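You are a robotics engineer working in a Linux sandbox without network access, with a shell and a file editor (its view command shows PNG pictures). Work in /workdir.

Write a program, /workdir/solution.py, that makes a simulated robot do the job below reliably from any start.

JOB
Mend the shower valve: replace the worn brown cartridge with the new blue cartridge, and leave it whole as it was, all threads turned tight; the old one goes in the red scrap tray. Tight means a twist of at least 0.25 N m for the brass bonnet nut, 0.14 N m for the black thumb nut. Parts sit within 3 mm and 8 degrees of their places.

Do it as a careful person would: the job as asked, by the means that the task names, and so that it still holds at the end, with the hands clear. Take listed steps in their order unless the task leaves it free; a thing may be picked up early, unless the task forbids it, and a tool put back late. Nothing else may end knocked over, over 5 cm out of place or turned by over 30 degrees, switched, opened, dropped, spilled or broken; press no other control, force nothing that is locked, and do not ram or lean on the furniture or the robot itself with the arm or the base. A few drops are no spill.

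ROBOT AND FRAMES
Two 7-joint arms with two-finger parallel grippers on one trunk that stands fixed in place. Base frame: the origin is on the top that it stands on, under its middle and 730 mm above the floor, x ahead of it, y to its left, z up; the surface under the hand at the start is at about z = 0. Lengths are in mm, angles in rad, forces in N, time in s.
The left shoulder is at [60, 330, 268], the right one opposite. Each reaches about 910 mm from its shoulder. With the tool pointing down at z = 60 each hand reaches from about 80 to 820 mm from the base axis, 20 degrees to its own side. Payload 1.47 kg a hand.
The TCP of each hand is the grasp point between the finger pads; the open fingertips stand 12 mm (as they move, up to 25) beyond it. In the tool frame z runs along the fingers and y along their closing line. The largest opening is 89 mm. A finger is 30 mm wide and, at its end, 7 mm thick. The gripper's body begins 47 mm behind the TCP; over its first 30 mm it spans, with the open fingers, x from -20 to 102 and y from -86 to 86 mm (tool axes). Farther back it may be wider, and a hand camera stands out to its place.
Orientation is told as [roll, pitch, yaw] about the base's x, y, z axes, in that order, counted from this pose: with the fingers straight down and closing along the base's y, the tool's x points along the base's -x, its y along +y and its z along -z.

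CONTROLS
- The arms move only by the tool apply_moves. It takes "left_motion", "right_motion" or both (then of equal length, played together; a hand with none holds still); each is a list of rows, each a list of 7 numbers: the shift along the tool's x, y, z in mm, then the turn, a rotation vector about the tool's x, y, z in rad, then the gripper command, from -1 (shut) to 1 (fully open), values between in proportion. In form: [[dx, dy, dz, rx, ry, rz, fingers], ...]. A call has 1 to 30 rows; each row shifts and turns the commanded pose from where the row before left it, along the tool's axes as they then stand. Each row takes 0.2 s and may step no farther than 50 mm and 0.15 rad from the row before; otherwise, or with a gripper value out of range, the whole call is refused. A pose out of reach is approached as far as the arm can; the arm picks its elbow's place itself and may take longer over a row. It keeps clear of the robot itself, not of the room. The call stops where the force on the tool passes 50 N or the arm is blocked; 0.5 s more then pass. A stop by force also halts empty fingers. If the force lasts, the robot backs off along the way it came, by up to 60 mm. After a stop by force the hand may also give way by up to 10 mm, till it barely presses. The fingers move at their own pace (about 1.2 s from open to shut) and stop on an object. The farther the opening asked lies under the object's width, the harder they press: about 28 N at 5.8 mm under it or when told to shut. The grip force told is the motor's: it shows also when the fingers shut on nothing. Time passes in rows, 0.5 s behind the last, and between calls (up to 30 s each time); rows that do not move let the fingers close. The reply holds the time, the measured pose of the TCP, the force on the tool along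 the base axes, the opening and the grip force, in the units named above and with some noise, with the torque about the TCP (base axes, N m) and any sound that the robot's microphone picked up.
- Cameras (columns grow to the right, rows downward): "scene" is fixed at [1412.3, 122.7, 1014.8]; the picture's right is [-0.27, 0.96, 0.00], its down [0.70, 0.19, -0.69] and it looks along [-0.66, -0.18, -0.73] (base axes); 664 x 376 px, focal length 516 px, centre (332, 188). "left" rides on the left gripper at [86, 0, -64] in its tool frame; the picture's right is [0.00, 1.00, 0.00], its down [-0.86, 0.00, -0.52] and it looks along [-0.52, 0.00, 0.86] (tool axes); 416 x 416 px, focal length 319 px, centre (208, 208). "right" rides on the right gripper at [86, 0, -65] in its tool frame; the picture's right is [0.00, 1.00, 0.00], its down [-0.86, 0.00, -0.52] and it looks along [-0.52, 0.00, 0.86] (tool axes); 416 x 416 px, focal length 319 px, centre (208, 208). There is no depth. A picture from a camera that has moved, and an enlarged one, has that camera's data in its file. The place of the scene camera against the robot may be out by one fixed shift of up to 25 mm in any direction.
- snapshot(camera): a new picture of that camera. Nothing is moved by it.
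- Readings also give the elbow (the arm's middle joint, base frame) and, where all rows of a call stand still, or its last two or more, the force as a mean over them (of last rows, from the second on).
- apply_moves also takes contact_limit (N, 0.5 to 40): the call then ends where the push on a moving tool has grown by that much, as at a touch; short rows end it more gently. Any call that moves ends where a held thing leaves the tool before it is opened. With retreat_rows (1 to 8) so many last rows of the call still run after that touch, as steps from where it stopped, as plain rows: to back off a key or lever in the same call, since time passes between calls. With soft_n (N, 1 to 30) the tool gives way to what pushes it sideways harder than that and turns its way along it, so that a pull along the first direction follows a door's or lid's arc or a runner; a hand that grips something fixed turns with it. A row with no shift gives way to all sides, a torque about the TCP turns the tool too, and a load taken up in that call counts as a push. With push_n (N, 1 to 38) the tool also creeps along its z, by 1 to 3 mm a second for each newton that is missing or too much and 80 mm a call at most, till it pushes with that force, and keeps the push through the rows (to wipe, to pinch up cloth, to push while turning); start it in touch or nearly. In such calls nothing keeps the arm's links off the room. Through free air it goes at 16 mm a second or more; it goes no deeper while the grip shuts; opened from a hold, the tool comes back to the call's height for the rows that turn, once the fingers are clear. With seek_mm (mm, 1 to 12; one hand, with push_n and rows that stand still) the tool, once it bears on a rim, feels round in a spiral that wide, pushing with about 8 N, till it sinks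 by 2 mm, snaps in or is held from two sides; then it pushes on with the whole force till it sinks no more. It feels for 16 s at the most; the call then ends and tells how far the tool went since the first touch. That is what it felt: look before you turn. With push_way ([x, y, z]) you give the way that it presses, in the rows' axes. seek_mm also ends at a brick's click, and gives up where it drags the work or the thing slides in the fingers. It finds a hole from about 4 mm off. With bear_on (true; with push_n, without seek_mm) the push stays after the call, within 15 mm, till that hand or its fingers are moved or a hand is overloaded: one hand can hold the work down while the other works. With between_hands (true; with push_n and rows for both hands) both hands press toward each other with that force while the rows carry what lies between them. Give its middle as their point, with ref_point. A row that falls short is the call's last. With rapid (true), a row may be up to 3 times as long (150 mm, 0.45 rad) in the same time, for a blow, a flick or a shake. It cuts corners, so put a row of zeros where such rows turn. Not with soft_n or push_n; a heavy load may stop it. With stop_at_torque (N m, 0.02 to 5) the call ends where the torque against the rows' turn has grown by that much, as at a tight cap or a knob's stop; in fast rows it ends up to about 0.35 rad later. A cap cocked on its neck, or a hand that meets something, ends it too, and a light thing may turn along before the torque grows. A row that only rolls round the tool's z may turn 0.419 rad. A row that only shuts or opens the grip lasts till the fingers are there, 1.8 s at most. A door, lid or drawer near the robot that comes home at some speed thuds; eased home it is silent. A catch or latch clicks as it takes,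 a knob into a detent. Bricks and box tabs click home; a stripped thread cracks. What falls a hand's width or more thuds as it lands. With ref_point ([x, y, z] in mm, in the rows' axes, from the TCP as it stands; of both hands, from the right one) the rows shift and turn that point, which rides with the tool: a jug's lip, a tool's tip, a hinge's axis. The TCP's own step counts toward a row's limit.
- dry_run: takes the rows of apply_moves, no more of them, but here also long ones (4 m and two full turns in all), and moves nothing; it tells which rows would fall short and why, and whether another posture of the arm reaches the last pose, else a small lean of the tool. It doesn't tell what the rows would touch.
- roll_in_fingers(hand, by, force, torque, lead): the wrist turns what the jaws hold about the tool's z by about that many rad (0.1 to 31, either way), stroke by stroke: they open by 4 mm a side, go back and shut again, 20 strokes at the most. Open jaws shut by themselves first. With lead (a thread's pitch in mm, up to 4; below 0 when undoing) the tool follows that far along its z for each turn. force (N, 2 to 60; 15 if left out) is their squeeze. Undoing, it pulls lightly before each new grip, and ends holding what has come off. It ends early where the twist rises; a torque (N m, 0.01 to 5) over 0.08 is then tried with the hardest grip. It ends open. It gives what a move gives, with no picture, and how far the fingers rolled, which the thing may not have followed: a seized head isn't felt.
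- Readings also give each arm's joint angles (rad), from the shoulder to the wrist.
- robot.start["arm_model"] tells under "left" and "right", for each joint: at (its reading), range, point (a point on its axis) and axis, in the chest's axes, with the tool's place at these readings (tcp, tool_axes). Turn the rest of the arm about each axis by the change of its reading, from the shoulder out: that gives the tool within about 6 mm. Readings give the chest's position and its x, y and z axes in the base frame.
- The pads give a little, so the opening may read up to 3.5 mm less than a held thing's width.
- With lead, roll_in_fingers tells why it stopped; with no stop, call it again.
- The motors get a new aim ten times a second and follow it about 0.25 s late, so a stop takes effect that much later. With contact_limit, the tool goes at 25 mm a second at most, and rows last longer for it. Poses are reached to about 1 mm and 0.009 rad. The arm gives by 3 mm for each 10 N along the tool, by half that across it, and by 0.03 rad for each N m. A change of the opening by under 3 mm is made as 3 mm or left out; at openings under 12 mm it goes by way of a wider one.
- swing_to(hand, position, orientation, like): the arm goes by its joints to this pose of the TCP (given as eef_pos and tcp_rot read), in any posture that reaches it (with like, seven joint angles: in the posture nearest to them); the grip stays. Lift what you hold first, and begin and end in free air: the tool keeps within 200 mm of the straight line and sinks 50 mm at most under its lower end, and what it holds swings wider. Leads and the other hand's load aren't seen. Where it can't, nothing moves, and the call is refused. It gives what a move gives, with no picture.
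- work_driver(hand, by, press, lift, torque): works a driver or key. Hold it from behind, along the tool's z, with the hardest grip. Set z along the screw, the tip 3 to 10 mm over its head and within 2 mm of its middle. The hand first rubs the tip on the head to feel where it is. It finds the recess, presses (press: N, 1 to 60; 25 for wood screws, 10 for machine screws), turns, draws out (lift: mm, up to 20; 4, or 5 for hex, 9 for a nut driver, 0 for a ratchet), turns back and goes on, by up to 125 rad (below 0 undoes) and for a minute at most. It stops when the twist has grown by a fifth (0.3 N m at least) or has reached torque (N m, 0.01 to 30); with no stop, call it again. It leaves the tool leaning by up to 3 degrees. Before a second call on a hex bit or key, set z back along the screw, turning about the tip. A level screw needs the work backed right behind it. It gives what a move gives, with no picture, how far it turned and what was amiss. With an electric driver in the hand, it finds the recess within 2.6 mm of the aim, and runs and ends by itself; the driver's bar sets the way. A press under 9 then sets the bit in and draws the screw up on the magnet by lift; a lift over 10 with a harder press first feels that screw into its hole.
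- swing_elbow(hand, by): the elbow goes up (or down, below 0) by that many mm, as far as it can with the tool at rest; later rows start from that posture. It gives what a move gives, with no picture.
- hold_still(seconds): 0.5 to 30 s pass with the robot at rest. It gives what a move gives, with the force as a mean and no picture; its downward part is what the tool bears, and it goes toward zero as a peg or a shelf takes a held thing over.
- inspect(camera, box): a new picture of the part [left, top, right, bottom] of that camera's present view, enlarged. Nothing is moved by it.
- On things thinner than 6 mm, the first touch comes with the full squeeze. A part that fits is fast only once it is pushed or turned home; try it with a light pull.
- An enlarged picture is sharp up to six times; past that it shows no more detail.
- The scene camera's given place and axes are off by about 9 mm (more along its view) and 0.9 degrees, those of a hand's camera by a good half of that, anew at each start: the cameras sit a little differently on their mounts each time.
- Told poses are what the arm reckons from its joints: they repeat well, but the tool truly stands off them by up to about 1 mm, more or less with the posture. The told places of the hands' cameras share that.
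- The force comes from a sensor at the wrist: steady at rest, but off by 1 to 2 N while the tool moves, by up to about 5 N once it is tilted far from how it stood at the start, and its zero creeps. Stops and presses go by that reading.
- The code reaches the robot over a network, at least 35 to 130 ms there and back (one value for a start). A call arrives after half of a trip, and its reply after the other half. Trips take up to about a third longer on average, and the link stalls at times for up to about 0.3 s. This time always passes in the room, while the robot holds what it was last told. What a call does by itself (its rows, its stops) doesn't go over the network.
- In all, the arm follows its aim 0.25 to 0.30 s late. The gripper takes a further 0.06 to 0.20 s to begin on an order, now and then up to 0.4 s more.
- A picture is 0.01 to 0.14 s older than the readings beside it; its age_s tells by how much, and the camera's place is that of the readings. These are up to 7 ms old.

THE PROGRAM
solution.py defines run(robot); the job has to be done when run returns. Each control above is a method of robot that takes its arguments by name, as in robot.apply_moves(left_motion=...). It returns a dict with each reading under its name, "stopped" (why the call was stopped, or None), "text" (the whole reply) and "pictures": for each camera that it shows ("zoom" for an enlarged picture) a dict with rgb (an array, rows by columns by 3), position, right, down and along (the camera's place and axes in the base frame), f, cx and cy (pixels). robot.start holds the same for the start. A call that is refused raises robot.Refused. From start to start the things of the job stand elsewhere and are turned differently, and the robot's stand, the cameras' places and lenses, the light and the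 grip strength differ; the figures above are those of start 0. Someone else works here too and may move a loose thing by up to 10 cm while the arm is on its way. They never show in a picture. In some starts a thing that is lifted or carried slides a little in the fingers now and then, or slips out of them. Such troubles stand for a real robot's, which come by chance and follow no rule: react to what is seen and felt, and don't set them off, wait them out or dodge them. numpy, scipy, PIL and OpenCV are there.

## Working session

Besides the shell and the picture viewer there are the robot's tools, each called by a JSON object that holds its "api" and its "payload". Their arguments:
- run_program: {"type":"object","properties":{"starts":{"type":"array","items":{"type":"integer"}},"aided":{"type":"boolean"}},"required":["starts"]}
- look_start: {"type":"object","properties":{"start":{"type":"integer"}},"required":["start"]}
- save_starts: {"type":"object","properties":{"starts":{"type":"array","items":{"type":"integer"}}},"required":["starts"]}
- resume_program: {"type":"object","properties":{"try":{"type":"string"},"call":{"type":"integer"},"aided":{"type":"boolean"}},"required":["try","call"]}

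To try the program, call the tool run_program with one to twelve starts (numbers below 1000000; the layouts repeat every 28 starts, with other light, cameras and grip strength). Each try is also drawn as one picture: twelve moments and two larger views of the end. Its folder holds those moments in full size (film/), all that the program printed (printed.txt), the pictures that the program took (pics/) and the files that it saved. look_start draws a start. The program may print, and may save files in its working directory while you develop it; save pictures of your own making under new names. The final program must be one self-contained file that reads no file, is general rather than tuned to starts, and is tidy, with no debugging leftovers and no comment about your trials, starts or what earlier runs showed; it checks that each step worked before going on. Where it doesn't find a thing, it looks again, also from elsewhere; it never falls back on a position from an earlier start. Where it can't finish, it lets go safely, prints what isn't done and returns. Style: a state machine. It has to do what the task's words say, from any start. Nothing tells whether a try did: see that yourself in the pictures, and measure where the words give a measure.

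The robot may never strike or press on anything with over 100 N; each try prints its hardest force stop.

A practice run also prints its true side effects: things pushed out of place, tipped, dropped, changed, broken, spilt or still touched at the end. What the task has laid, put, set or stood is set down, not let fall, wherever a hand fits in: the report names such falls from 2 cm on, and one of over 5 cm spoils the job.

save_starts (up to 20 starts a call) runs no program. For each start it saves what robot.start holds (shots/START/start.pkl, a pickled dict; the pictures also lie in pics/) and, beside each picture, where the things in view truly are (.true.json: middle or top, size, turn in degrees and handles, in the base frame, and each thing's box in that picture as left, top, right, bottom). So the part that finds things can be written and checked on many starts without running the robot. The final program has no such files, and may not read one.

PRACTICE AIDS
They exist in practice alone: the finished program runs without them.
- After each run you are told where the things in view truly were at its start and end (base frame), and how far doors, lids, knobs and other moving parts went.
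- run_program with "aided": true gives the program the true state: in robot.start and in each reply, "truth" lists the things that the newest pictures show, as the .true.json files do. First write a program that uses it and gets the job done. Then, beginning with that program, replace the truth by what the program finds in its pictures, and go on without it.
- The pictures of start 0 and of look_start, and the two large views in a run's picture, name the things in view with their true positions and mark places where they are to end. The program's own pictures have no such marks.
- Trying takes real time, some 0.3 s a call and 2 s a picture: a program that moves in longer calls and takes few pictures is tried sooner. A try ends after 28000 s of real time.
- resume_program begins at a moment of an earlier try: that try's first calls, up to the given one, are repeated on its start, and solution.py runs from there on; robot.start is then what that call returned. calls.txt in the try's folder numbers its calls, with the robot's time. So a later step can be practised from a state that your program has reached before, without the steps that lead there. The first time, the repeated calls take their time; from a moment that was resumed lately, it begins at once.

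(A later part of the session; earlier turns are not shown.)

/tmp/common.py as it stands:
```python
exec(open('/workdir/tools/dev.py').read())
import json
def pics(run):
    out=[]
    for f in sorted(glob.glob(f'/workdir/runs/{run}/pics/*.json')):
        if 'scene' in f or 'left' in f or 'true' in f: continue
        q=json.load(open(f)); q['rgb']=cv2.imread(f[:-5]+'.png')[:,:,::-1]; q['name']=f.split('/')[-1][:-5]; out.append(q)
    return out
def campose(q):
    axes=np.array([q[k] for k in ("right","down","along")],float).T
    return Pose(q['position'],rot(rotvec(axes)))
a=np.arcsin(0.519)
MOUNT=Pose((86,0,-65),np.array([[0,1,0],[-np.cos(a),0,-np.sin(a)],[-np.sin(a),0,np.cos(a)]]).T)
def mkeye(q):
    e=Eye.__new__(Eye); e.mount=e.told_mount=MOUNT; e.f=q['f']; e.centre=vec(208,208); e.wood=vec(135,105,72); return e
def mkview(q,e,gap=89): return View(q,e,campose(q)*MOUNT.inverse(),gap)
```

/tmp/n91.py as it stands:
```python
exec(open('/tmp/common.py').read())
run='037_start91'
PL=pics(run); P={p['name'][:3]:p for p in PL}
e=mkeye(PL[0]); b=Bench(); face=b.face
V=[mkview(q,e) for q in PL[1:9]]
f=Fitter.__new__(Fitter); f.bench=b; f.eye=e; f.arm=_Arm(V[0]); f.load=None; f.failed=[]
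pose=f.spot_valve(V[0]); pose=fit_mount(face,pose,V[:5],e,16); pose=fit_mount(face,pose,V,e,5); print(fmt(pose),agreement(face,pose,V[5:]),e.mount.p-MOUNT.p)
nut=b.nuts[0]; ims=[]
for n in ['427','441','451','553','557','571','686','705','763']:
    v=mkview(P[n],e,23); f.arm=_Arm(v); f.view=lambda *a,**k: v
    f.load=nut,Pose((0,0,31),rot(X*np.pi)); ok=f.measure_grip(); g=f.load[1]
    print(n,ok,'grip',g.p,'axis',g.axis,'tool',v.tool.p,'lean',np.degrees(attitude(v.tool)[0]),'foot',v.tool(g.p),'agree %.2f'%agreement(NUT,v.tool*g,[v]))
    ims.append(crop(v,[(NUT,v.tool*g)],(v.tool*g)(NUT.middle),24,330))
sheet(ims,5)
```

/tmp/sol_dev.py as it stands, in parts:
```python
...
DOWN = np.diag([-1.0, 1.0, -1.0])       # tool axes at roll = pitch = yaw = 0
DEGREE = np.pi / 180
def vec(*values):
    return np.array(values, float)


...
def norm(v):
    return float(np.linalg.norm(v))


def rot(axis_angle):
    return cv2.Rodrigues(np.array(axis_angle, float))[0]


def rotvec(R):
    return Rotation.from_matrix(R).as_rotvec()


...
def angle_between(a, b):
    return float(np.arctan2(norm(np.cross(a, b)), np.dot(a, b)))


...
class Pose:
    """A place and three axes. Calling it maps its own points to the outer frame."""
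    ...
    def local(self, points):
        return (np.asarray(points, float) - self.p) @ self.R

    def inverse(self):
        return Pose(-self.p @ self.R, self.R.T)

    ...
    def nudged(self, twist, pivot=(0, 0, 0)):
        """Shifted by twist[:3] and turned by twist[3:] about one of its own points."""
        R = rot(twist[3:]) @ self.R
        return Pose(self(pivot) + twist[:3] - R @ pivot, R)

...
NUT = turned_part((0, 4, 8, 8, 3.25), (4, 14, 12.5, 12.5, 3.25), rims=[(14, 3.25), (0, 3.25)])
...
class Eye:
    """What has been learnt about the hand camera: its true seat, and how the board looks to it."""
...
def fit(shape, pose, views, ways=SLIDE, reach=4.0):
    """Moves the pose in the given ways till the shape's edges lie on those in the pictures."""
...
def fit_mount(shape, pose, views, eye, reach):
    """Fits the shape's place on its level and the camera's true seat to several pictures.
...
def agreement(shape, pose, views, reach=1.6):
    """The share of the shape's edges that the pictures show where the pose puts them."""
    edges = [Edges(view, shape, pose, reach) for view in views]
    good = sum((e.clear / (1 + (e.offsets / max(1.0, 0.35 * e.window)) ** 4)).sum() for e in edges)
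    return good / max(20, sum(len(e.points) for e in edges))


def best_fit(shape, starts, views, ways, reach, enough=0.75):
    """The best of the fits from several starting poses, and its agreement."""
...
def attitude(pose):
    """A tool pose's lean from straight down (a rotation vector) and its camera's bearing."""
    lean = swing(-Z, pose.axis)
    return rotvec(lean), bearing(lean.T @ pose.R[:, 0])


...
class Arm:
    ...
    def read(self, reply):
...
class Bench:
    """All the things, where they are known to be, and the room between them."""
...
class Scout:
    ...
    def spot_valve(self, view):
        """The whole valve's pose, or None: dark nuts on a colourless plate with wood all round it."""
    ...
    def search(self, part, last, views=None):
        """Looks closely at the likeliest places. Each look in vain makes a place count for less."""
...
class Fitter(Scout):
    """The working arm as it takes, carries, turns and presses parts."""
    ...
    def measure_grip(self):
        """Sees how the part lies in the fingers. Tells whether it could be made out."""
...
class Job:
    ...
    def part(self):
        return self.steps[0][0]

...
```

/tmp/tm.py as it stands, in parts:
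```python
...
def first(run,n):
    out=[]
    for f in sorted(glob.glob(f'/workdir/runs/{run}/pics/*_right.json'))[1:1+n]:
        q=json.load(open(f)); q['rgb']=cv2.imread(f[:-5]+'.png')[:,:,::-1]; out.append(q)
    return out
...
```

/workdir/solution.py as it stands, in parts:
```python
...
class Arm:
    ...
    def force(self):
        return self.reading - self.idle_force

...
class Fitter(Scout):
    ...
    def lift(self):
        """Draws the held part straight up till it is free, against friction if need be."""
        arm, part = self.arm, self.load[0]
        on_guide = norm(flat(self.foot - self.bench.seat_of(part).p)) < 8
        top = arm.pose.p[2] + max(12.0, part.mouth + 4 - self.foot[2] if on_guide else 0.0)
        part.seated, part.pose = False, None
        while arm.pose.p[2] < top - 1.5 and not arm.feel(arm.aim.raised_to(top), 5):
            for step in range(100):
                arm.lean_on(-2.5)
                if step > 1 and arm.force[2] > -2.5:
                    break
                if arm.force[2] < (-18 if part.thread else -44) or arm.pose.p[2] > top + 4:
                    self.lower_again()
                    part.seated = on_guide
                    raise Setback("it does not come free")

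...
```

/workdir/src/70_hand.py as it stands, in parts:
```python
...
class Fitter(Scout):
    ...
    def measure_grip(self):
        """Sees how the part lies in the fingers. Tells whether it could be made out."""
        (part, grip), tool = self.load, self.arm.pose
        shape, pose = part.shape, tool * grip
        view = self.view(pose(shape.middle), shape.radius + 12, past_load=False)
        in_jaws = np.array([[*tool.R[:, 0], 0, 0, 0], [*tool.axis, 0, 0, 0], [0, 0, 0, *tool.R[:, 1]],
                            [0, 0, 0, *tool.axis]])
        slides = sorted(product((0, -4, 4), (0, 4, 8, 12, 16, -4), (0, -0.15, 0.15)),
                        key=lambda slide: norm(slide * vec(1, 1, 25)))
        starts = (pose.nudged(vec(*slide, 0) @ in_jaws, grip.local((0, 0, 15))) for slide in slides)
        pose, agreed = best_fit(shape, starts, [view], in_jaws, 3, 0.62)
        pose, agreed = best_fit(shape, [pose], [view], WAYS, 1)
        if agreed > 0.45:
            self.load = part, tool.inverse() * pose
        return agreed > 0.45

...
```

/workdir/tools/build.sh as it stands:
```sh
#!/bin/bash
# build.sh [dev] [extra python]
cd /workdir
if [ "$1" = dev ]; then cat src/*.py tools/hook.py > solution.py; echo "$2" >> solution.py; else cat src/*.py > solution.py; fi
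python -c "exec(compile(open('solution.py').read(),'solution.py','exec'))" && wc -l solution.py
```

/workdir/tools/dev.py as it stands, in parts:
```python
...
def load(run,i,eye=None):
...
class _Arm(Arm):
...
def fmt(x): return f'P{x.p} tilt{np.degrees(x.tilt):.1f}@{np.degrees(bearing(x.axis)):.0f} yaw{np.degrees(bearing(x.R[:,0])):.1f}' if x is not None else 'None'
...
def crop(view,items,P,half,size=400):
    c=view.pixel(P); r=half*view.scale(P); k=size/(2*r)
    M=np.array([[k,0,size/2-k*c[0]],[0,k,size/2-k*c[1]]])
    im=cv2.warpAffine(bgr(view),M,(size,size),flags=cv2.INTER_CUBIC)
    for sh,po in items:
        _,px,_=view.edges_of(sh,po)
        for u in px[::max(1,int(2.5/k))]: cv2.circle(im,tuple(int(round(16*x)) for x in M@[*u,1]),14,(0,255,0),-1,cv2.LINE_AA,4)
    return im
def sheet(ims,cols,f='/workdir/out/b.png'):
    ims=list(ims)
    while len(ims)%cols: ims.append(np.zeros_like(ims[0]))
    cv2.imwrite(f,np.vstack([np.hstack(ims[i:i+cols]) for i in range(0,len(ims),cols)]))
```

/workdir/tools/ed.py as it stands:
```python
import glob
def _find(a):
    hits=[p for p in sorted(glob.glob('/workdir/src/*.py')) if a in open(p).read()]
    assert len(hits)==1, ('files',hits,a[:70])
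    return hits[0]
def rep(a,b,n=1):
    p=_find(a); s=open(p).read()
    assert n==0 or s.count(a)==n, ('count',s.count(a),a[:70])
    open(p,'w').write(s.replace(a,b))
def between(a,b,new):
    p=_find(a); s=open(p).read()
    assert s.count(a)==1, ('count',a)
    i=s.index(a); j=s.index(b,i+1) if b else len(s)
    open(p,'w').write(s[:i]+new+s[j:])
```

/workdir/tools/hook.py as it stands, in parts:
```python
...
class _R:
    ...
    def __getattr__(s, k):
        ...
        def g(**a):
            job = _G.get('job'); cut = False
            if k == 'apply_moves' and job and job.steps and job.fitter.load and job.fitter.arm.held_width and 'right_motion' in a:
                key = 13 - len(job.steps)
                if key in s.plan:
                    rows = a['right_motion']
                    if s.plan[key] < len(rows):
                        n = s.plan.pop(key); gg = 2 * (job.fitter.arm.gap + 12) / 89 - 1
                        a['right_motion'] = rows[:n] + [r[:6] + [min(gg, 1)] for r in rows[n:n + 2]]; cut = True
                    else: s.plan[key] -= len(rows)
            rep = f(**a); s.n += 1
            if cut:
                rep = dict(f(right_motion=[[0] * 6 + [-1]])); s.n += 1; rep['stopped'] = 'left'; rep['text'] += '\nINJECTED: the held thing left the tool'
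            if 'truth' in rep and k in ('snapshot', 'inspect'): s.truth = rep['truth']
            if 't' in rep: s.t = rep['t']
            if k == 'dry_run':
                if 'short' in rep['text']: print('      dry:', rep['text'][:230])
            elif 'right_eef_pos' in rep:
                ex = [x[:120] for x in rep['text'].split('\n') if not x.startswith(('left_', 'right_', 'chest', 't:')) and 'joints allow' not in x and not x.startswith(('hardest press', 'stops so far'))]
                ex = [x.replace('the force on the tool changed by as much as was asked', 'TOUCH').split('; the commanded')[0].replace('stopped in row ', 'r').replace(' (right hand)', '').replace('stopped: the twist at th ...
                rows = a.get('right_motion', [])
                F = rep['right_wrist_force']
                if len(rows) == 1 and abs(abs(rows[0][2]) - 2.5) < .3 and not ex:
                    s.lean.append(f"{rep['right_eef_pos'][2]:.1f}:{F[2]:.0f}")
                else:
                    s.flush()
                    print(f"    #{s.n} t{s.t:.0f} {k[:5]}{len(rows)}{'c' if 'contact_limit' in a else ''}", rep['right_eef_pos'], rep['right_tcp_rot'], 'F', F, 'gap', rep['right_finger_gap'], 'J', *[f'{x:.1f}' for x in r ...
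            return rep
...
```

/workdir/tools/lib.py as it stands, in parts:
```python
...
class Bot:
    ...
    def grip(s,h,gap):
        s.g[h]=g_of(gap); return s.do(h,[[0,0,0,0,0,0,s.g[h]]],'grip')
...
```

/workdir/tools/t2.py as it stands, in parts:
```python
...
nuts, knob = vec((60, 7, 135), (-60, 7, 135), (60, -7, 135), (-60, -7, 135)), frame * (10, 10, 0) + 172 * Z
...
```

```bash
cd /workdir && cat > /tmp/n91c.py <<'E'
exec(open('/tmp/n91.py').read().split("nut=b.nuts[0]")[0])
nut=b.nuts[0]; v=mkview(P['427'],e,23); f.arm=_Arm(v); f.view=lambda *a,**k: v
ims=[]
for z in np.arange(22,37,1.5):
    row=[]
    for x in np.arange(-4.5,4.6,1.5):
        g0=Pose(vec(x,0,z),rot(X*np.pi))
        f.load=nut,g0; ok=f.measure_grip(); g=f.load[1]; tilt=np.degrees(angle_between(g.axis,-Z)); row.append('%3.0f/%.2f'%(tilt,agreement(NUT,v.tool*g,[v])))
        if tilt>10 and len(ims)<2: ims.append(crop(v,[(NUT,v.tool*g)],(v.tool*g)(NUT.middle),24,330))
    print(z,*row)
for t in (41,-41):
    g0=Pose(vec(0.5,0,28.3),rot(X*np.pi)).nudged(np.r_[0,0,0,Y*t*DEGREE],NUT.middle)
    f.load=nut,g0; ok=f.measure_grip(); g=f.load[1]; print(t,g.p,g.axis,np.degrees(angle_between(g.axis,-Z)),agreement(NUT,v.tool*g,[v]))
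    ims.append(crop(v,[(NUT,v.tool*g)],(v.tool*g)(NUT.middle),24,330))
sheet(ims,4)
E
python /tmp/n91c.py
```

```text
P[ 521.61 -105.78    0.  ] tilt0.0@0 yaw-134.6 0.7394349813633803 [  9.53  -6.26 -12.14]
22.0   0/0.96   0/0.96   0/0.96   0/0.96   0/0.96   0/0.96   0/0.96
23.5   0/0.96   0/0.96   0/0.96   0/0.96   0/0.96   0/0.96   0/0.96
25.0   0/0.96   0/0.96   0/0.96   0/0.96   0/0.96   0/0.96   0/0.96
26.5   0/0.96   0/0.96   0/0.96   0/0.96   0/0.96   0/0.96   0/0.96
28.0   0/0.96   0/0.96   0/0.96   0/0.96   0/0.96   0/0.96   0/0.96
29.5   0/0.96   0/0.96   0/0.96   0/0.96   0/0.96   0/0.96   0/0.96
31.0   0/0.96   0/0.96   0/0.96   0/0.96   0/0.96   0/0.96   0/0.96
32.5   0/0.96   0/0.96   0/0.96   0/0.96   0/0.96   0/0.96   0/0.96
34.0   0/0.96   0/0.96   0/0.96   0/0.96   0/0.96   0/0.96   0/0.96
35.5   0/0.96   0/0.96   0/0.96   0/0.96   0/0.96   0/0.96   0/0.96
41 [-14.99   0.35  50.83] [-0.19  0.05 -0.98] 11.248651797621967 0.5615261852050388
-41 [-7.61 -1.38 29.21] [ 0.66  0.1  -0.75] 41.67169870523002 0.5352695525363085
```

View /workdir/out/b.png

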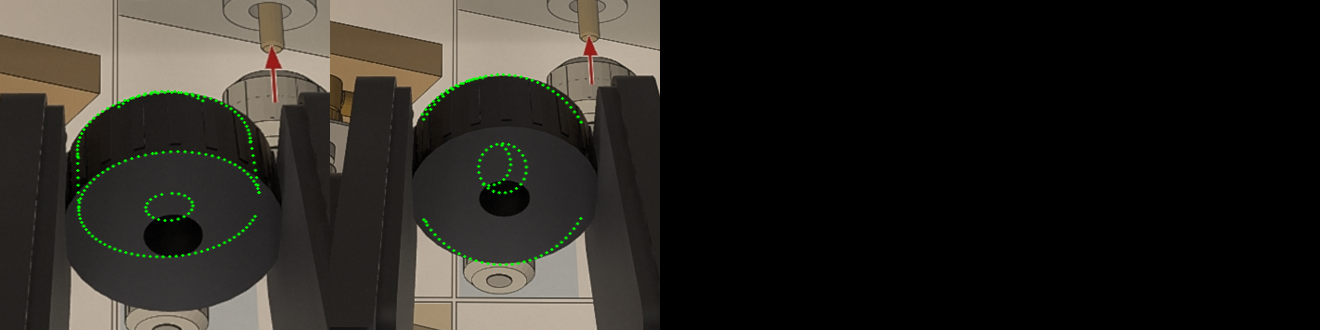

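{"api": "save_starts", "payload": {"starts": [91]}}

```text
shots/91: start.pkl, pics/000_scene.true.json, pics/000_right.true.json, pics/000_left.true.json
```

```bash
cd /workdir && cat > /tmp/n91d.py <<'E'
exec(open('/tmp/common.py').read())
S=pickle.load(open('/workdir/shots/91/start.pkl','rb'))
tool=Pose(S['right_eef_pos'],Rotation.from_euler('xyz',S['right_tcp_rot']).as_matrix()@DOWN)
N=MOUNT; MOUNT=Eye(S['pictures']['right'],tool).mount; print('told',MOUNT.p-N.p,np.degrees(rotvec(MOUNT.R@N.R.T)))
run='037_start91'
PL=pics(run); P={p['name'][:3]:p for p in PL}
e=mkeye(PL[0]); b=Bench(); face=b.face
V=[mkview(q,e) for q in PL[1:9]]
f=Fitter.__new__(Fitter); f.bench=b; f.eye=e; f.arm=_Arm(V[0]); f.load=None; f.failed=[]
pose=f.spot_valve(V[0]); pose=fit_mount(face,pose,V[:5],e,16); pose=fit_mount(face,pose,V,e,5); print(fmt(pose),agreement(face,pose,V[5:]),e.mount.p-MOUNT.p)
nut=b.nuts[0]
if len(sys.argv)>1:
  for gap in (22,24):
    v=mkview(P['427'],e,gap); f.arm=_Arm(v); f.view=lambda *a,**k: v
    for z in np.arange(28,34.1,1):
        row=[]
        for x in np.arange(-2,2.1,1):
            g0=Pose(vec(x,0,z),rot(X*np.pi))
            f.load=nut,g0; ok=f.measure_grip(); g=f.load[1]; tilt=np.degrees(angle_between(g.axis,-Z)); row.append('%3.0f/%.2f'%(tilt,agreement(NUT,v.tool*g,[v])))
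        print(gap,z,*row,g.p)
  for n in ('415','417'):
    t=campose(P[n])*MOUNT.inverse(); print(n,t.p,np.degrees(attitude(t)[0]))
E
python /tmp/n91d.py go
```

```text
told [0.4 0.1 2.9] [0.05 0.25 0.06]
P[ 521.61 -105.78    0.  ] tilt0.0@0 yaw-134.6 0.7399858556521652 [  9.49  -6.24 -12.19]
22 28.0   0/0.96   0/0.96   0/0.96   0/0.96   0/0.96 [ 1.3  -0.03 31.53]
22 29.0   0/0.96   0/0.96   0/0.96   0/0.96   0/0.96 [ 1.3  -0.03 31.53]
22 30.0   0/0.96   0/0.96   0/0.96   0/0.96   0/0.96 [ 1.3  -0.03 31.53]
22 31.0   0/0.96   0/0.96   0/0.96   0/0.96   0/0.96 [ 1.3  -0.03 31.53]
22 32.0   0/0.96   0/0.96   0/0.96   0/0.96   0/0.96 [ 1.29 -0.03 31.53]
22 33.0   0/0.96   0/0.96   0/0.96   0/0.96   0/0.96 [ 1.3  -0.03 31.53]
22 34.0   0/0.96   0/0.96   0/0.96   0/0.96   0/0.96 [ 1.3  -0.03 31.53]
24 28.0   0/0.96   0/0.96   0/0.96   0/0.96   0/0.96 [ 1.29 -0.03 31.54]
24 29.0   0/0.96   0/0.96   0/0.96   0/0.96   0/0.96 [ 1.29 -0.03 31.54]
24 30.0   3/0.62   0/0.96   0/0.96   0/0.96   0/0.96 [ 1.29 -0.03 31.54]
24 31.0   0/0.96   0/0.96   0/0.96   0/0.96   0/0.96 [ 1.29 -0.03 31.54]
24 32.0   0/0.96   0/0.96   0/0.96   0/0.96   0/0.96 [ 1.29 -0.03 31.54]
24 33.0   0/0.96   0/0.96   0/0.96   0/0.96   0/0.96 [ 1.29 -0.02 31.54]
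24 34.0   0/0.96   0/0.96   0/0.96   0/0.96   0/0.96 [ 1.3  -0.03 31.53]
415 [ 532.45 -127.05  233.11] [0.06 0.13 0.  ]
417 [ 321.35 -191.37  105.4 ] [0.04 0.14 0.  ]
```

```bash
cd /workdir && cat > /tmp/n91e.py <<'E'
import sys; part=int(sys.argv[1]); sys.argv=sys.argv[:1]
exec(open('/tmp/n91d.py').read())
rng=np.random.default_rng(part); bad=0; t0=time.time(); n=0
base=e.mount
while time.time()-t0<150:
    n+=1; gap=rng.integers(22,26); e.mount=base.nudged(np.r_[rng.normal(0,.05,3),0,0,0])
    v=mkview(P['427'],e,gap); f.arm=_Arm(v); f.view=lambda *a,**k: v
    g0=Pose(vec(0.5,0,31)+rng.normal(0,1,3)*(1,0,1),rot(rng.normal(0,0.005,3))@rot(X*np.pi)@rot(Z*rng.uniform(0,6.3)))
    f.load=nut,g0; t=time.time(); ok=f.measure_grip(); g=f.load[1]; tilt=np.degrees(angle_between(g.axis,-Z)); a=agreement(NUT,v.tool*g,[v])
    if a<0.9: bad+=1; print(gap,g0.p,'->',g.p,round(tilt),round(a,2),'%.1fs'%(time.time()-t))
print(bad,'of',n)
E
(python /tmp/n91e.py 0 > /tmp/o0 & python /tmp/n91e.py 1 > /tmp/o1; wait); tail -n 22 /tmp/o0; tail -n 22 /tmp/o1
```

```text
told [0.4 0.1 2.9] [0.05 0.25 0.06]
P[ 521.61 -105.78    0.  ] tilt0.0@0 yaw-134.6 0.7399858556521652 [  9.49  -6.24 -12.19]
24 [-1.3   0.   29.73] -> [ 3.1  -0.18 28.94] 1 0.69 0.1s
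23 [-0.67  0.   29.33] -> [ 4.06 -0.3  27.51] 2 0.64 0.1s
2 of 1538
told [0.4 0.1 2.9] [0.05 0.25 0.06]
P[ 521.61 -105.78    0.  ] tilt0.0@0 yaw-134.6 0.7399858556521652 [  9.49  -6.24 -12.19]
24 [-1.3   0.   29.41] -> [ 2.43 -0.19 28.67] 5 0.56 0.1s
25 [-0.76  0.   28.56] -> [ 4.76 -0.25 26.58] 2 0.6 0.1s
22 [-1.16  0.   29.69] -> [ 4.22 -0.23 27.23] 2 0.62 0.1s
25 [-0.8   0.   29.14] -> [ 4.88 -0.25 26.64] 2 0.6 0.1s
23 [-1.33  0.   29.75] -> [ 4.56 -0.26 26.85] 2 0.62 0.1s
25 [-0.55  0.   28.76] -> [ 2.92 -0.06 28.01] 6 0.56 0.1s
6 of 1566
```

```bash
cd /workdir && cat > /tmp/g.py <<'E'
exec(open('/workdir/tools/dev.py').read())
import os
part_i=int(sys.argv[1]); out=[]
runs=sorted(os.path.basename(r) for r in glob.glob('/workdir/runs/03[15]_*'))[part_i::2]
t0=time.time()
for run in runs:
    for fn in sorted(glob.glob(f'/workdir/runs/{run}/v*.pkl')):
        q=pickle.load(open(fn,'rb'))
        if q['past'] or not q['load']: continue
        i=int(fn[-7:-4]); v=load(run,i); part,grip=v.held; tool=v.tool; shape=part.shape; pose=tool*grip
        in_jaws = np.array([[*tool.R[:, 0], 0, 0, 0], [*tool.axis, 0, 0, 0], [0, 0, 0, *tool.R[:, 1]],[0, 0, 0, *tool.axis]])
        slides = sorted(product((0, -4, 4), (0, 4, 8, 12, 16, -4), (0, -0.15, 0.15)), key=lambda slide: norm(slide * vec(1, 1, 25)))
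        res=[]
        for slide in slides:
            p=fit(shape,pose.nudged(vec(*slide, 0) @ in_jaws, grip.local((0, 0, 15))),[v],in_jaws,3); g=tool.inverse()*p
            res.append((float(agreement(shape,p,[v])),g.p,g.axis))
        out.append((run,i,part.name,grip.p,grip.axis,res))
    pickle.dump(out,open(f'/tmp/g{part_i}.pkl','wb'))
    if time.time()-t0>480: break
print(len(out),time.time()-t0)
E
(python /tmp/g.py 0 & python /tmp/g.py 1; wait); cat > /tmp/g2.py <<'E'
import pickle,numpy as np,collections
np.set_printoptions(precision=2,suppress=True,linewidth=200)
D=pickle.load(open('/tmp/g0.pkl','rb'))+pickle.load(open('/tmp/g1.pkl','rb'))
by=collections.defaultdict(list)
def diff(a,b): return np.linalg.norm(a[1]-b[1]),np.degrees(np.arccos(np.clip(a[2]@b[2],-1,1)))
for run,i,name,gp,ga,res in D:
    best=max(res,key=lambda r:r[0]); first=next((r for r in res if r[0]>0.62),best)
    false=max([r[0] for r in res if diff(r,best)[0]>1.5 or diff(r,best)[1]>4],default=0)
    by[name].append((best[0],false))
    d=diff(first,best)
    if d[0]>0.7 or d[1]>2: print(run,i,name,'first %.2f'%first[0],first[1],'best %.2f'%best[0],best[1],'d %.1f mm %.1f deg'%d)
for k,v in by.items():
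    v=np.array(v); print(k,len(v),'best',np.percentile(v[:,0],[0,10,50,100]),'other',np.percentile(v[:,1],[50,90,100]),'min margin %.2f'%(v[:,0]-v[:,1]).min())
E
python /tmp/g2.py
```

```text
84 305.0443832874298
85 312.4298210144043
031_start60 36 black thumb nut first 0.86 [ 1.    0.09 29.74] best 0.87 [ 0.31  0.19 30.28] d 0.9 mm 1.0 deg
035_start65 37 black thumb nut first 0.87 [ 1.1  -0.05 30.42] best 0.90 [ 0.25 -0.14 31.28] d 1.2 mm 0.7 deg
035_start62 18 worn cartridge first 0.82 [-0.13 -0.06 78.  ] best 0.84 [ 0.91  0.23 75.35] d 2.9 mm 1.1 deg
035_start62 23 new cartridge first 0.83 [-0.21  0.01 78.11] best 0.84 [-0.8   0.11 79.14] d 1.2 mm 0.3 deg
035_start62 28 brass bonnet nut first 0.79 [-0.51 -0.14 34.19] best 0.82 [-1.12 -0.21 34.71] d 0.8 mm 0.3 deg
035_start62 38 black thumb nut first 0.85 [ 1.24 -0.08 29.93] best 0.87 [ 0.61 -0.19 30.38] d 0.8 mm 1.0 deg
035_start62 43 black thumb nut first 0.63 [ 3.85 -0.09 28.01] best 0.87 [ 0.99 -0.14 30.37] d 3.7 mm 0.6 deg
035_start67 18 worn cartridge first 0.66 [ 2.88  0.77 77.47] best 0.86 [-1.15  0.03 86.67] d 10.1 mm 2.2 deg
035_start72 18 worn cartridge first 0.84 [ 1.04 -0.17 77.55] best 0.85 [ 0.59 -0.17 78.56] d 1.1 mm 0.3 deg
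worn cartridge 24 best [0.83 0.84 0.88 0.92] other [0.73 0.82 0.86] min margin 0.01
new cartridge 24 best [0.81 0.82 0.86 0.9 ] other [0.77 0.83 0.84] min margin 0.00
brass bonnet nut 25 best [0.82 0.85 0.88 0.91] other [0.51 0.6  0.61] min margin 0.27
cover plate 24 best [0.67 0.74 0.79 0.86] other [0.51 0.59 0.69] min margin 0.08
black thumb nut 48 best [0.84 0.86 0.92 0.97] other [0.61 0.69 0.87] min margin 0.07
knob 24 best [0.63 0.64 0.71 0.76] other [0.43 0.5  0.52] min margin 0.13
```

```bash
cd /workdir && cp -r src src_bak_037 && python - <<'E'
exec(open('/workdir/tools/ed.py').read())
rep("best_fit(shape, starts, [view], in_jaws, 3, 0.62)","best_fit(shape, starts, [view], in_jaws, 3, 0.8)")
E
cat > /tmp/g3.py <<'E'
exec(open('/tmp/g2.py').read().split('for run,i')[0])
n=0
for run,i,name,gp,ga,res in D:
    best=max(res,key=lambda r:r[0]); first=next((r for r in res if r[0]>0.8),best); d=diff(first,best)
    if d[0]>1.3 or d[1]>2: n+=1; print(run,i,name,'first %.2f'%first[0],first[1],'best %.2f'%best[0],best[1],'d %.1f mm %.1f deg'%d)
print(n,'of',len(D))
E
python /tmp/g3.py; ls runs/037_start88/pics/*.png | sed 's/.*\///' | tr '\n' ' ' | cut -c1-520; echo; awk '$2>520 && $2<640' runs/037_start88/calls.txt | sed 's/apply_moves/m/' | tr '\n' ';'
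```

```text
035_start62 18 worn cartridge first 0.82 [-0.13 -0.06 78.  ] best 0.84 [ 0.91  0.23 75.35] d 2.9 mm 1.1 deg
1 of 169
000_left.png 000_right.png 000_scene.png 008_right.png 011_right.png 015_right.png 017_right.png 020_right.png 022_right.png 025_right.png 027_right.png 030_zoom.png 033_zoom.png 036_zoom.png 039_zoom.png 063_zoom.png 125_zoom.png 181_zoom.png 207_zoom.png 219_right.png 225_zoom.png 262_zoom.png 287_zoom.png 288_zoom.png 293_right.png 301_zoom.png 305_zoom.png 314_zoom.png 317_zoom.png 318_zoom.png 358_zoom.png 361_zoom.png 370_zoom.png 373_zoom.png 374_zoom.png 404_zoom.png 407_zoom.png 415_right.png 417_zoom.png 

137 520.6 s m;138 521.4 s m;139 522.6 s m;140 529.8 s m;141 530.6 s m;142 533.0 s m;143 534.2 s m;144 535.3 s m;145 538.1 s m;146 538.9 s m;147 539.0 s inspect;148 539.5 s dry_run;149 540.8 s m;150 542.2 s m;151 543.8 s m;152 545.8 s m;153 546.8 s m;154 547.8 s m;155 548.6 s m;156 549.4 s m;157 550.2 s m;158 551.0 s m;159 551.9 s m;160 552.7 s m;161 553.5 s m;162 554.3 s m;163 555.1 s m;164 556.0 s m;165 556.8 s m;166 557.6 s m;167 558.8 s m;168 559.8 s m;169 560.8 s m;170 563.5 s m;171 564.3 s m;172 564.3 s inspect;173 564.9 s dry_run;174 566.1 s m;175 567.6 s m;176 569.2 s m;177 571.2 s m;178 572.2 s m;179 573.0 s m;180 573.9 s m;181 574.7 s m;182 576.1 s m;183 576.2 s snapshot;184 581.4 s m;185 583.8 s m;186 585.0 s m;187 586.1 s m;188 589.5 s m;189 589.6 s inspect;190 590.1 s dry_run;191 591.3 s m;192 593.3 s m;193 594.9 s m;194 596.9 s m;195 598.1 s m;196 600.1 s m;197 612.2 s roll_in_fingers;198 613.4 s m;199 619.8 s m;200 631.1 s roll_in_fingers;201 632.3 s m;202 638.9 s m;
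```

```bash
cd /workdir && cat > /tmp/v.py <<'E'
exec(open('/tmp/common.py').read())
P={p['name'][:3]:p for p in pics('037_start88')}
names=['125','181','207','219']
sheet([cv2.putText(cv2.resize(np.ascontiguousarray(P[n]['rgb'][:,:,::-1]),(400,400)),n,(5,20),0,0.6,(0,255,255),2) for n in names],4)
E
python /tmp/v.py; tools/build.sh; python tools/lint.py | grep -v -E "^(foreign|shadows)"; diff -r src_bak_037 src; md5sum solution.py
```

```text
2023 solution.py
unused ['_', '__add__', '__call__', '__mul__']
undefined reaches {'SURE_ROLL'}
diff -r src_bak_037/70_hand.py src/70_hand.py
311c311
<         pose, agreed = best_fit(shape, starts, [view], in_jaws, 3, 0.62)
---
>         pose, agreed = best_fit(shape, starts, [view], in_jaws, 3, 0.8)
d814be207e1882a713257395148574fd  solution.py
```

View /workdir/out/b.png

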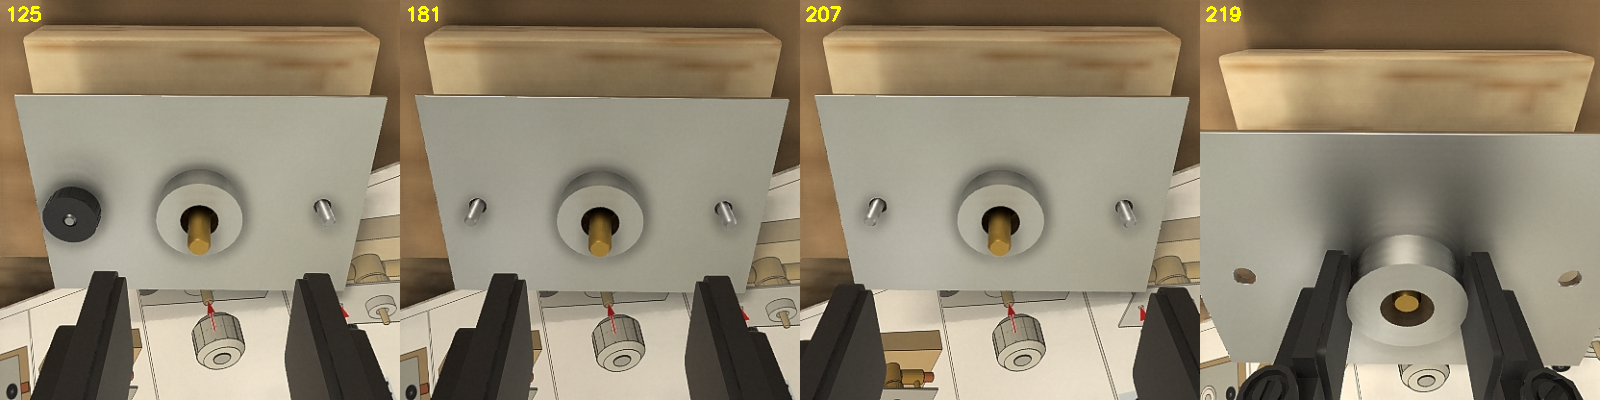

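```bash
cd /workdir && grep -n "== take_off" runs/035_start58/printed.txt | head; awk '/== take_off.*plate/{f=1} f{print; n++} n>16{exit}' runs/035_start58/printed.txt | cut -c1-220; for f in runs/029_*/printed.txt runs/03[015]_*/printed.txt; do awk -v F=$f '/^== |== /{if(f){print n; exit}} /== take_off.*plate/{f=1} f{n++}' $f; done | sort -n | uniq -c
```

```text
34:== take_off [knob] call 30 t55 wall107
52:== take_off [black thumb nut] call 51 t86 wall169
105:== take_off [black thumb nut] call 99 t302 wall657
159:== take_off [cover plate] call 148 t521 wall1163
180:== take_off [brass bonnet nut] call 167 t548 wall1215
220:== take_off [worn cartridge] call 202 t665 wall1520
== take_off [cover plate] call 148 t521 wall1163
    #149 t524 apply10 [545.6, -126.2, 241.2] [-0.002, 0.001, 2.358] F [-0.5, 0.2, -0.7] gap 39.1 J -0.3 0.2 0.7 1.8 -0.2 1.2 1.3 E -38/276
    #150 t525 apply1 [546.2, -124.9, 239.5] [0.0, 0.0, 2.349] F [-0.3, 0.1, -0.5] gap 39.1 J -0.3 0.2 0.7 1.8 -0.2 1.2 1.3 E -39/275
    fit (v14) (P[ 523.09 -106.19    0.  ] tilt0.0@0 yaw45.0 0.60)
  first_hold cover plate -> Hold([ 523.09 -106.19  148.  ] lean[0. 0. 0.] side-45 w40 o55 c0.34) cpu0.0
    #153 t528 apply1 [547.2, -124.8, 239.4] [0.0, 0.0, 2.349] F [-0.5, -0.1, -0.5] gap 55.3 J -0.3 0.2 0.7 1.8 -0.2 1.2 1.3 E -39/275
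    #154 t529 apply4 [523.6, -105.4, 167.5] [0.0, 0.0, 2.351] F [-0.6, 0.2, -0.5] gap 55.3 J -0.2 0.3 0.7 2.0 -0.2 1.0 1.4 E -45/271
    #155 t531 apply5c [523.4, -105.6, 146.9] [0.0, 0.0, 2.351] F [-0.4, -0.1, -0.4] gap 55.3 J -0.2 0.3 0.7 2.0 -0.3 0.9 1.4 E -54/267
    #156 t532 apply1 [523.0, -106.1, 146.9] [0.002, 0.0, 2.351] F [-3.5, -1.3, 1.0] gap 40.1 J -0.2 0.3 0.7 2.0 -0.3 0.9 1.4 E -54/267
    #157 t533 apply1 [522.9, -106.1, 146.9] [0.002, 0.0, 2.351] F [1.6, 1.3, -0.4] gap 40.1 J -0.2 0.3 0.7 2.0 -0.3 0.9 1.4 E -54/267
    #158 t534 apply6c [522.9, -106.1, 146.9] [0.0, 0.0, 2.351] F [0.8, 0.8, -0.4] gap 40.1 J -0.2 0.3 0.7 2.0 -0.3 0.9 1.4 E -54/267 r2: TOUCH
      lean 146.9:-6 147.0:-13 147.0:-16
    #162 t537 apply1 [524.1, -105.7, 154.7] [0.002, 0.002, 2.349] F [-8.0, -7.3, -1.6] gap 40.1 J -0.2 0.3 0.7 2.0 -0.3 1.0 1.4 E -52/268 heard: pop
    #163 t538 apply3c [525.3, -104.4, 169.5] [-0.002, 0.002, 2.351] F [-0.4, 0.2, -2.4] gap 40.1 J -0.2 0.3 0.8 1.9 -0.2 1.0 1.4 E -49/270
== park [cover plate] call 163 t538 wall1197
== put_aside [cover plate] call 163 t538 wall1197
  place_for cover plate P[ 0.2  -0.02 28.9 ] tilt179.9@90 yaw-90.3 40 -> P[ 437.7  -326.47   40.9 ] tilt179.9@-105 yaw-15.0 cpu0.2
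      3 12
     17 13
     16 14
      8 15
      3 16
      1 17
```

```bash
cd /workdir && cat > /tmp/p.py <<'E'
import glob,re
for f in sorted(glob.glob('/workdir/runs/029_*/printed.txt')+glob.glob('/workdir/runs/03[015]_*/printed.txt')):
    t=open(f).read(); m=re.search(r'== take_off \[cover plate\].*?(?=\n== )',t,re.S)
    if not m: continue
    L=m.group(0).split('\n'); k=[i for i,l in enumerate(L) if 'TOUCH' in l or 'lean ' in l.strip()[:5]]
    F=lambda l: float(re.search(r'F \[\S+ \S+ (\S+)\]',l).group(1))
    idle=[F(l) for l in L if ' F [' in l and 'gap 5' in l and 'c [' not in l]
    tail=L[k[0]+1:] if k else []
    print(f.split('/')[3],'idle',idle[-1:],' | '.join(l.strip()[5:] if l.strip().startswith('lean') else '%.1f%s'%(F(l),'p'*('pop' in l)) for l in tail if ' F [' in l or l.strip().startswith('lean')))
E
python /tmp/p.py | cut -c1-150
```

```text
029_start28 idle [0.4] 148.6:-4 148.6:-10 | -1.2p | -1.7
029_start29 idle [0.7] 147.8:-4 147.8:-9 147.8:-16 | -1.7p | 0.7 | 167.2:-1 169.6:-1 172.1:-1
029_start30 idle [0.6] 147.5:-4 147.5:-10 147.6:-12 147.6:-16 | -3.2p | 163.8:-2 | -1.9
029_start34 idle [0.3] 148.5:-5 148.6:-8 148.6:-15 148.7:-20 | -3.1p | 165.8:-3 166.7:-2 | -1.7
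029_start35 idle [0.4] 147.8:-2 147.9:-10 147.9:-14 | -2.8p | 161.8:-3 163.5:-1 | -1.4
029_start36 idle [0.1] 149.3:-4 149.3:-9 149.3:-14 | -1.5p | -1.8
029_start37 idle [-0.5] 147.5:-6 147.5:-9 147.5:-17 | -3.1p | 161.9:-2 | -2.3
029_start38 idle [-0.7] 147.8:-5 147.8:-11 147.8:-17 147.9:-21 | -3.0p | -2.1
029_start39 idle [0.6] 148.1:-4 148.2:-8 148.2:-12 | -0.5p | -1.6
029_start40 idle [0.4] 147.7:-2 147.8:-11 147.8:-15 | -3.6p | 161.7:-1 | -1.3
029_start41 idle [-0.3] 148.3:-6 148.3:-10 148.3:-17 148.6:-21 | -2.4p | -2.2
029_start42 idle [-0.2] 148.2:-5 148.2:-11 148.2:-15 | -1.3p | -2.2
030_start31 idle [-0.3] 148.0:-4 148.0:-9 148.1:-14 | -2.5p | -1.6
030_start32 idle [0.1] 148.0:-3 148.0:-10 148.0:-14 148.1:-18 148.1:-20 | -4.0p | 166.9:-2 169.2:-2
030_start33 idle [0.2] 147.8:-3 147.8:-9 147.8:-14 147.9:-18 | -2.2p | -1.8
030_start43 idle [0.3] 148.6:-3 148.6:-9 148.7:-15 | -2.2p | 163.2:-2 163.8:-2 | -1.4
030_start44 idle [0.0] 148.6:-5 148.6:-11 | -1.2p | -2.0
030_start45 idle [0.2] 148.1:-4 148.2:-11 148.2:-16 | -3.5p | 162.3:-2 | -1.6
030_start46 idle [0.9] 147.8:-3 147.8:-8 147.8:-15 | -1.9p | 162.0:-1 | -0.8
030_start47 idle [1.0] 148.2:-0 148.3:-10 148.3:-14 | -2.5p | 163.8:-0 | -0.9
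030_start48 idle [-0.1] 148.4:-3 148.4:-10 148.4:-14 | -2.0p | -1.8
030_start49 idle [0.7] 147.8:-2 147.9:-10 147.9:-13 | -2.4p | 161.9:-3 163.7:-1 | -1.1
030_start63 idle [0.1] 148.6:-5 148.6:-10 148.6:-12 148.7:-16 | -2.7p | 166.0:-2 | -2.2
030_start66 idle [-0.2] 147.8:-2 147.9:-8 147.9:-11 148.0:-16 148.1:-22 | -3.3p | 167.4:0 | -2.1
031_start50 idle [0.3] 147.4:-3 147.4:-9 147.5:-14 | -3.4p | 161.1:-3 162.4:-2 | -2.0
031_start51 idle [0.0] 148.2:-6 148.2:-10 148.2:-13 | -2.2p | -1.6
031_start52 idle [1.1] 148.3:-3 148.4:-10 148.4:-14 | -2.0p | 159.7:-1 | -0.7
031_start53 idle [-0.4] 148.6:-6 148.6:-11 148.7:-18 | -3.5p | 163.0:-4 163.0:-2 | -2.5
031_start54 idle [0.1] 148.1:-3 148.1:-10 148.1:-17 | -3.4p | 162.2:-1 | -1.6
031_start55 idle [0.1] 148.1:-4 148.2:-10 | -1.6p | -1.8
031_start56 idle [0.5] 147.4:-5 147.4:-10 147.4:-17 147.5:-21 150.2:-20 151.9:-20 | -3.0p | 169.4:-3 170.2:-1
031_start57 idle [0.5] 147.8:-4 147.9:-10 147.9:-17 | -3.3p | 162.1:-3 163.2:-2 | -1.9
031_start60 idle [0.2] 149.1:-4 149.1:-8 149.1:-15 | -4.1p | 164.3:-3 165.0:-2 | -1.8
031_start64 idle [0.3] 147.2:-5 147.3:-11 147.3:-16 147.2:-20 | -3.3p | 164.5:-2 | -1.9
031_start69 idle [0.0] 148.1:-4 148.2:-8 148.2:-10 | -1.2p | -1.9
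031_start75 idle [-0.4] 147.2:-4 147.3:-9 147.3:-14 147.4:-18 150.0:-21 | -3.3p | 166.4:-4 171.2:-2
035_start58 idle [-0.5] 146.9:-6 147.0:-13 147.0:-16 | -1.6p | -2.4
035_start59 idle [-0.3] 148.0:-2 148.1:-9 148.1:-16 | -2.2p | -1.8
035_start61 idle [-0.1] 148.1:-3 148.1:-12 148.1:-15 | -3.7p | 162.1:-3 164.3:-2 | -1.9
035_start62 idle [-0.2] 147.6:-5 147.7:-8 147.7:-12 | -3.5p | 162.8:-2 | -1.9
035_start65 idle [0.0] 148.3:-4 148.4:-9 148.4:-15 148.5:-19 | -2.6p | 165.8:-4 166.3:-2 | -2.0
035_start67 idle [0.2] 147.6:-4 147.6:-10 | -2.3p | 159.2:-3 160.7:-2 | -1.7
035_start68 idle [0.5] 148.3:-4 148.3:-9 | -2.8p | 158.4:-2 160.4:-2 | -1.4
035_start70 idle [-0.2] 147.6:-4 147.6:-9 147.6:-15 | -3.8p | 162.3:-2 | -2.0
035_start71 idle [0.1] 147.5:-1 147.6:-11 147.6:-14 147.6:-18 | -3.9p | 163.7:-3 165.3:-2 | -2.1
035_start72 idle [0.2] 147.7:-3 147.8:-8 147.8:-15 | -2.9p | 162.5:-3 163.6:-2 | -1.8
035_start73 idle [-0.1] 147.8:-3 147.8:-7 147.8:-11 | -2.6p | 161.4:-2 | -1.9
035_start74 idle [0.6] 148.0:-0 148.1:-8 148.1:-12 | -1.4p | -1.5
```

```bash
cd /workdir && python - <<'E'
exec(open('/workdir/tools/ed.py').read())
rep("""                if step > 1 and arm.force[2] > -2.5:
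""","""                if step > 1 and arm.force[2] > -4.5:    # little more than the weight of the heaviest part
""")
E
tools/build.sh; python tools/lint.py | grep -v -E "^(foreign|shadows)"; awk 'length>120' solution.py | wc -l; diff -r src_bak_037 src; grep -c -E "DEV|truth" solution.py; md5sum solution.py
```

```text
2023 solution.py
unused ['_', '__add__', '__call__', '__mul__']
undefined reaches {'SURE_ROLL'}
0
diff -r src_bak_037/70_hand.py src/70_hand.py
264c264
<                 if step > 1 and arm.force[2] > -2.5:
---
>                 if step > 1 and arm.force[2] > -4.5:    # little more than the weight of the heaviest part
311c311
<         pose, agreed = best_fit(shape, starts, [view], in_jaws, 3, 0.62)
---
>         pose, agreed = best_fit(shape, starts, [view], in_jaws, 3, 0.8)
0
70d0637eb87a31eb471fecc09f074efb  solution.py
```

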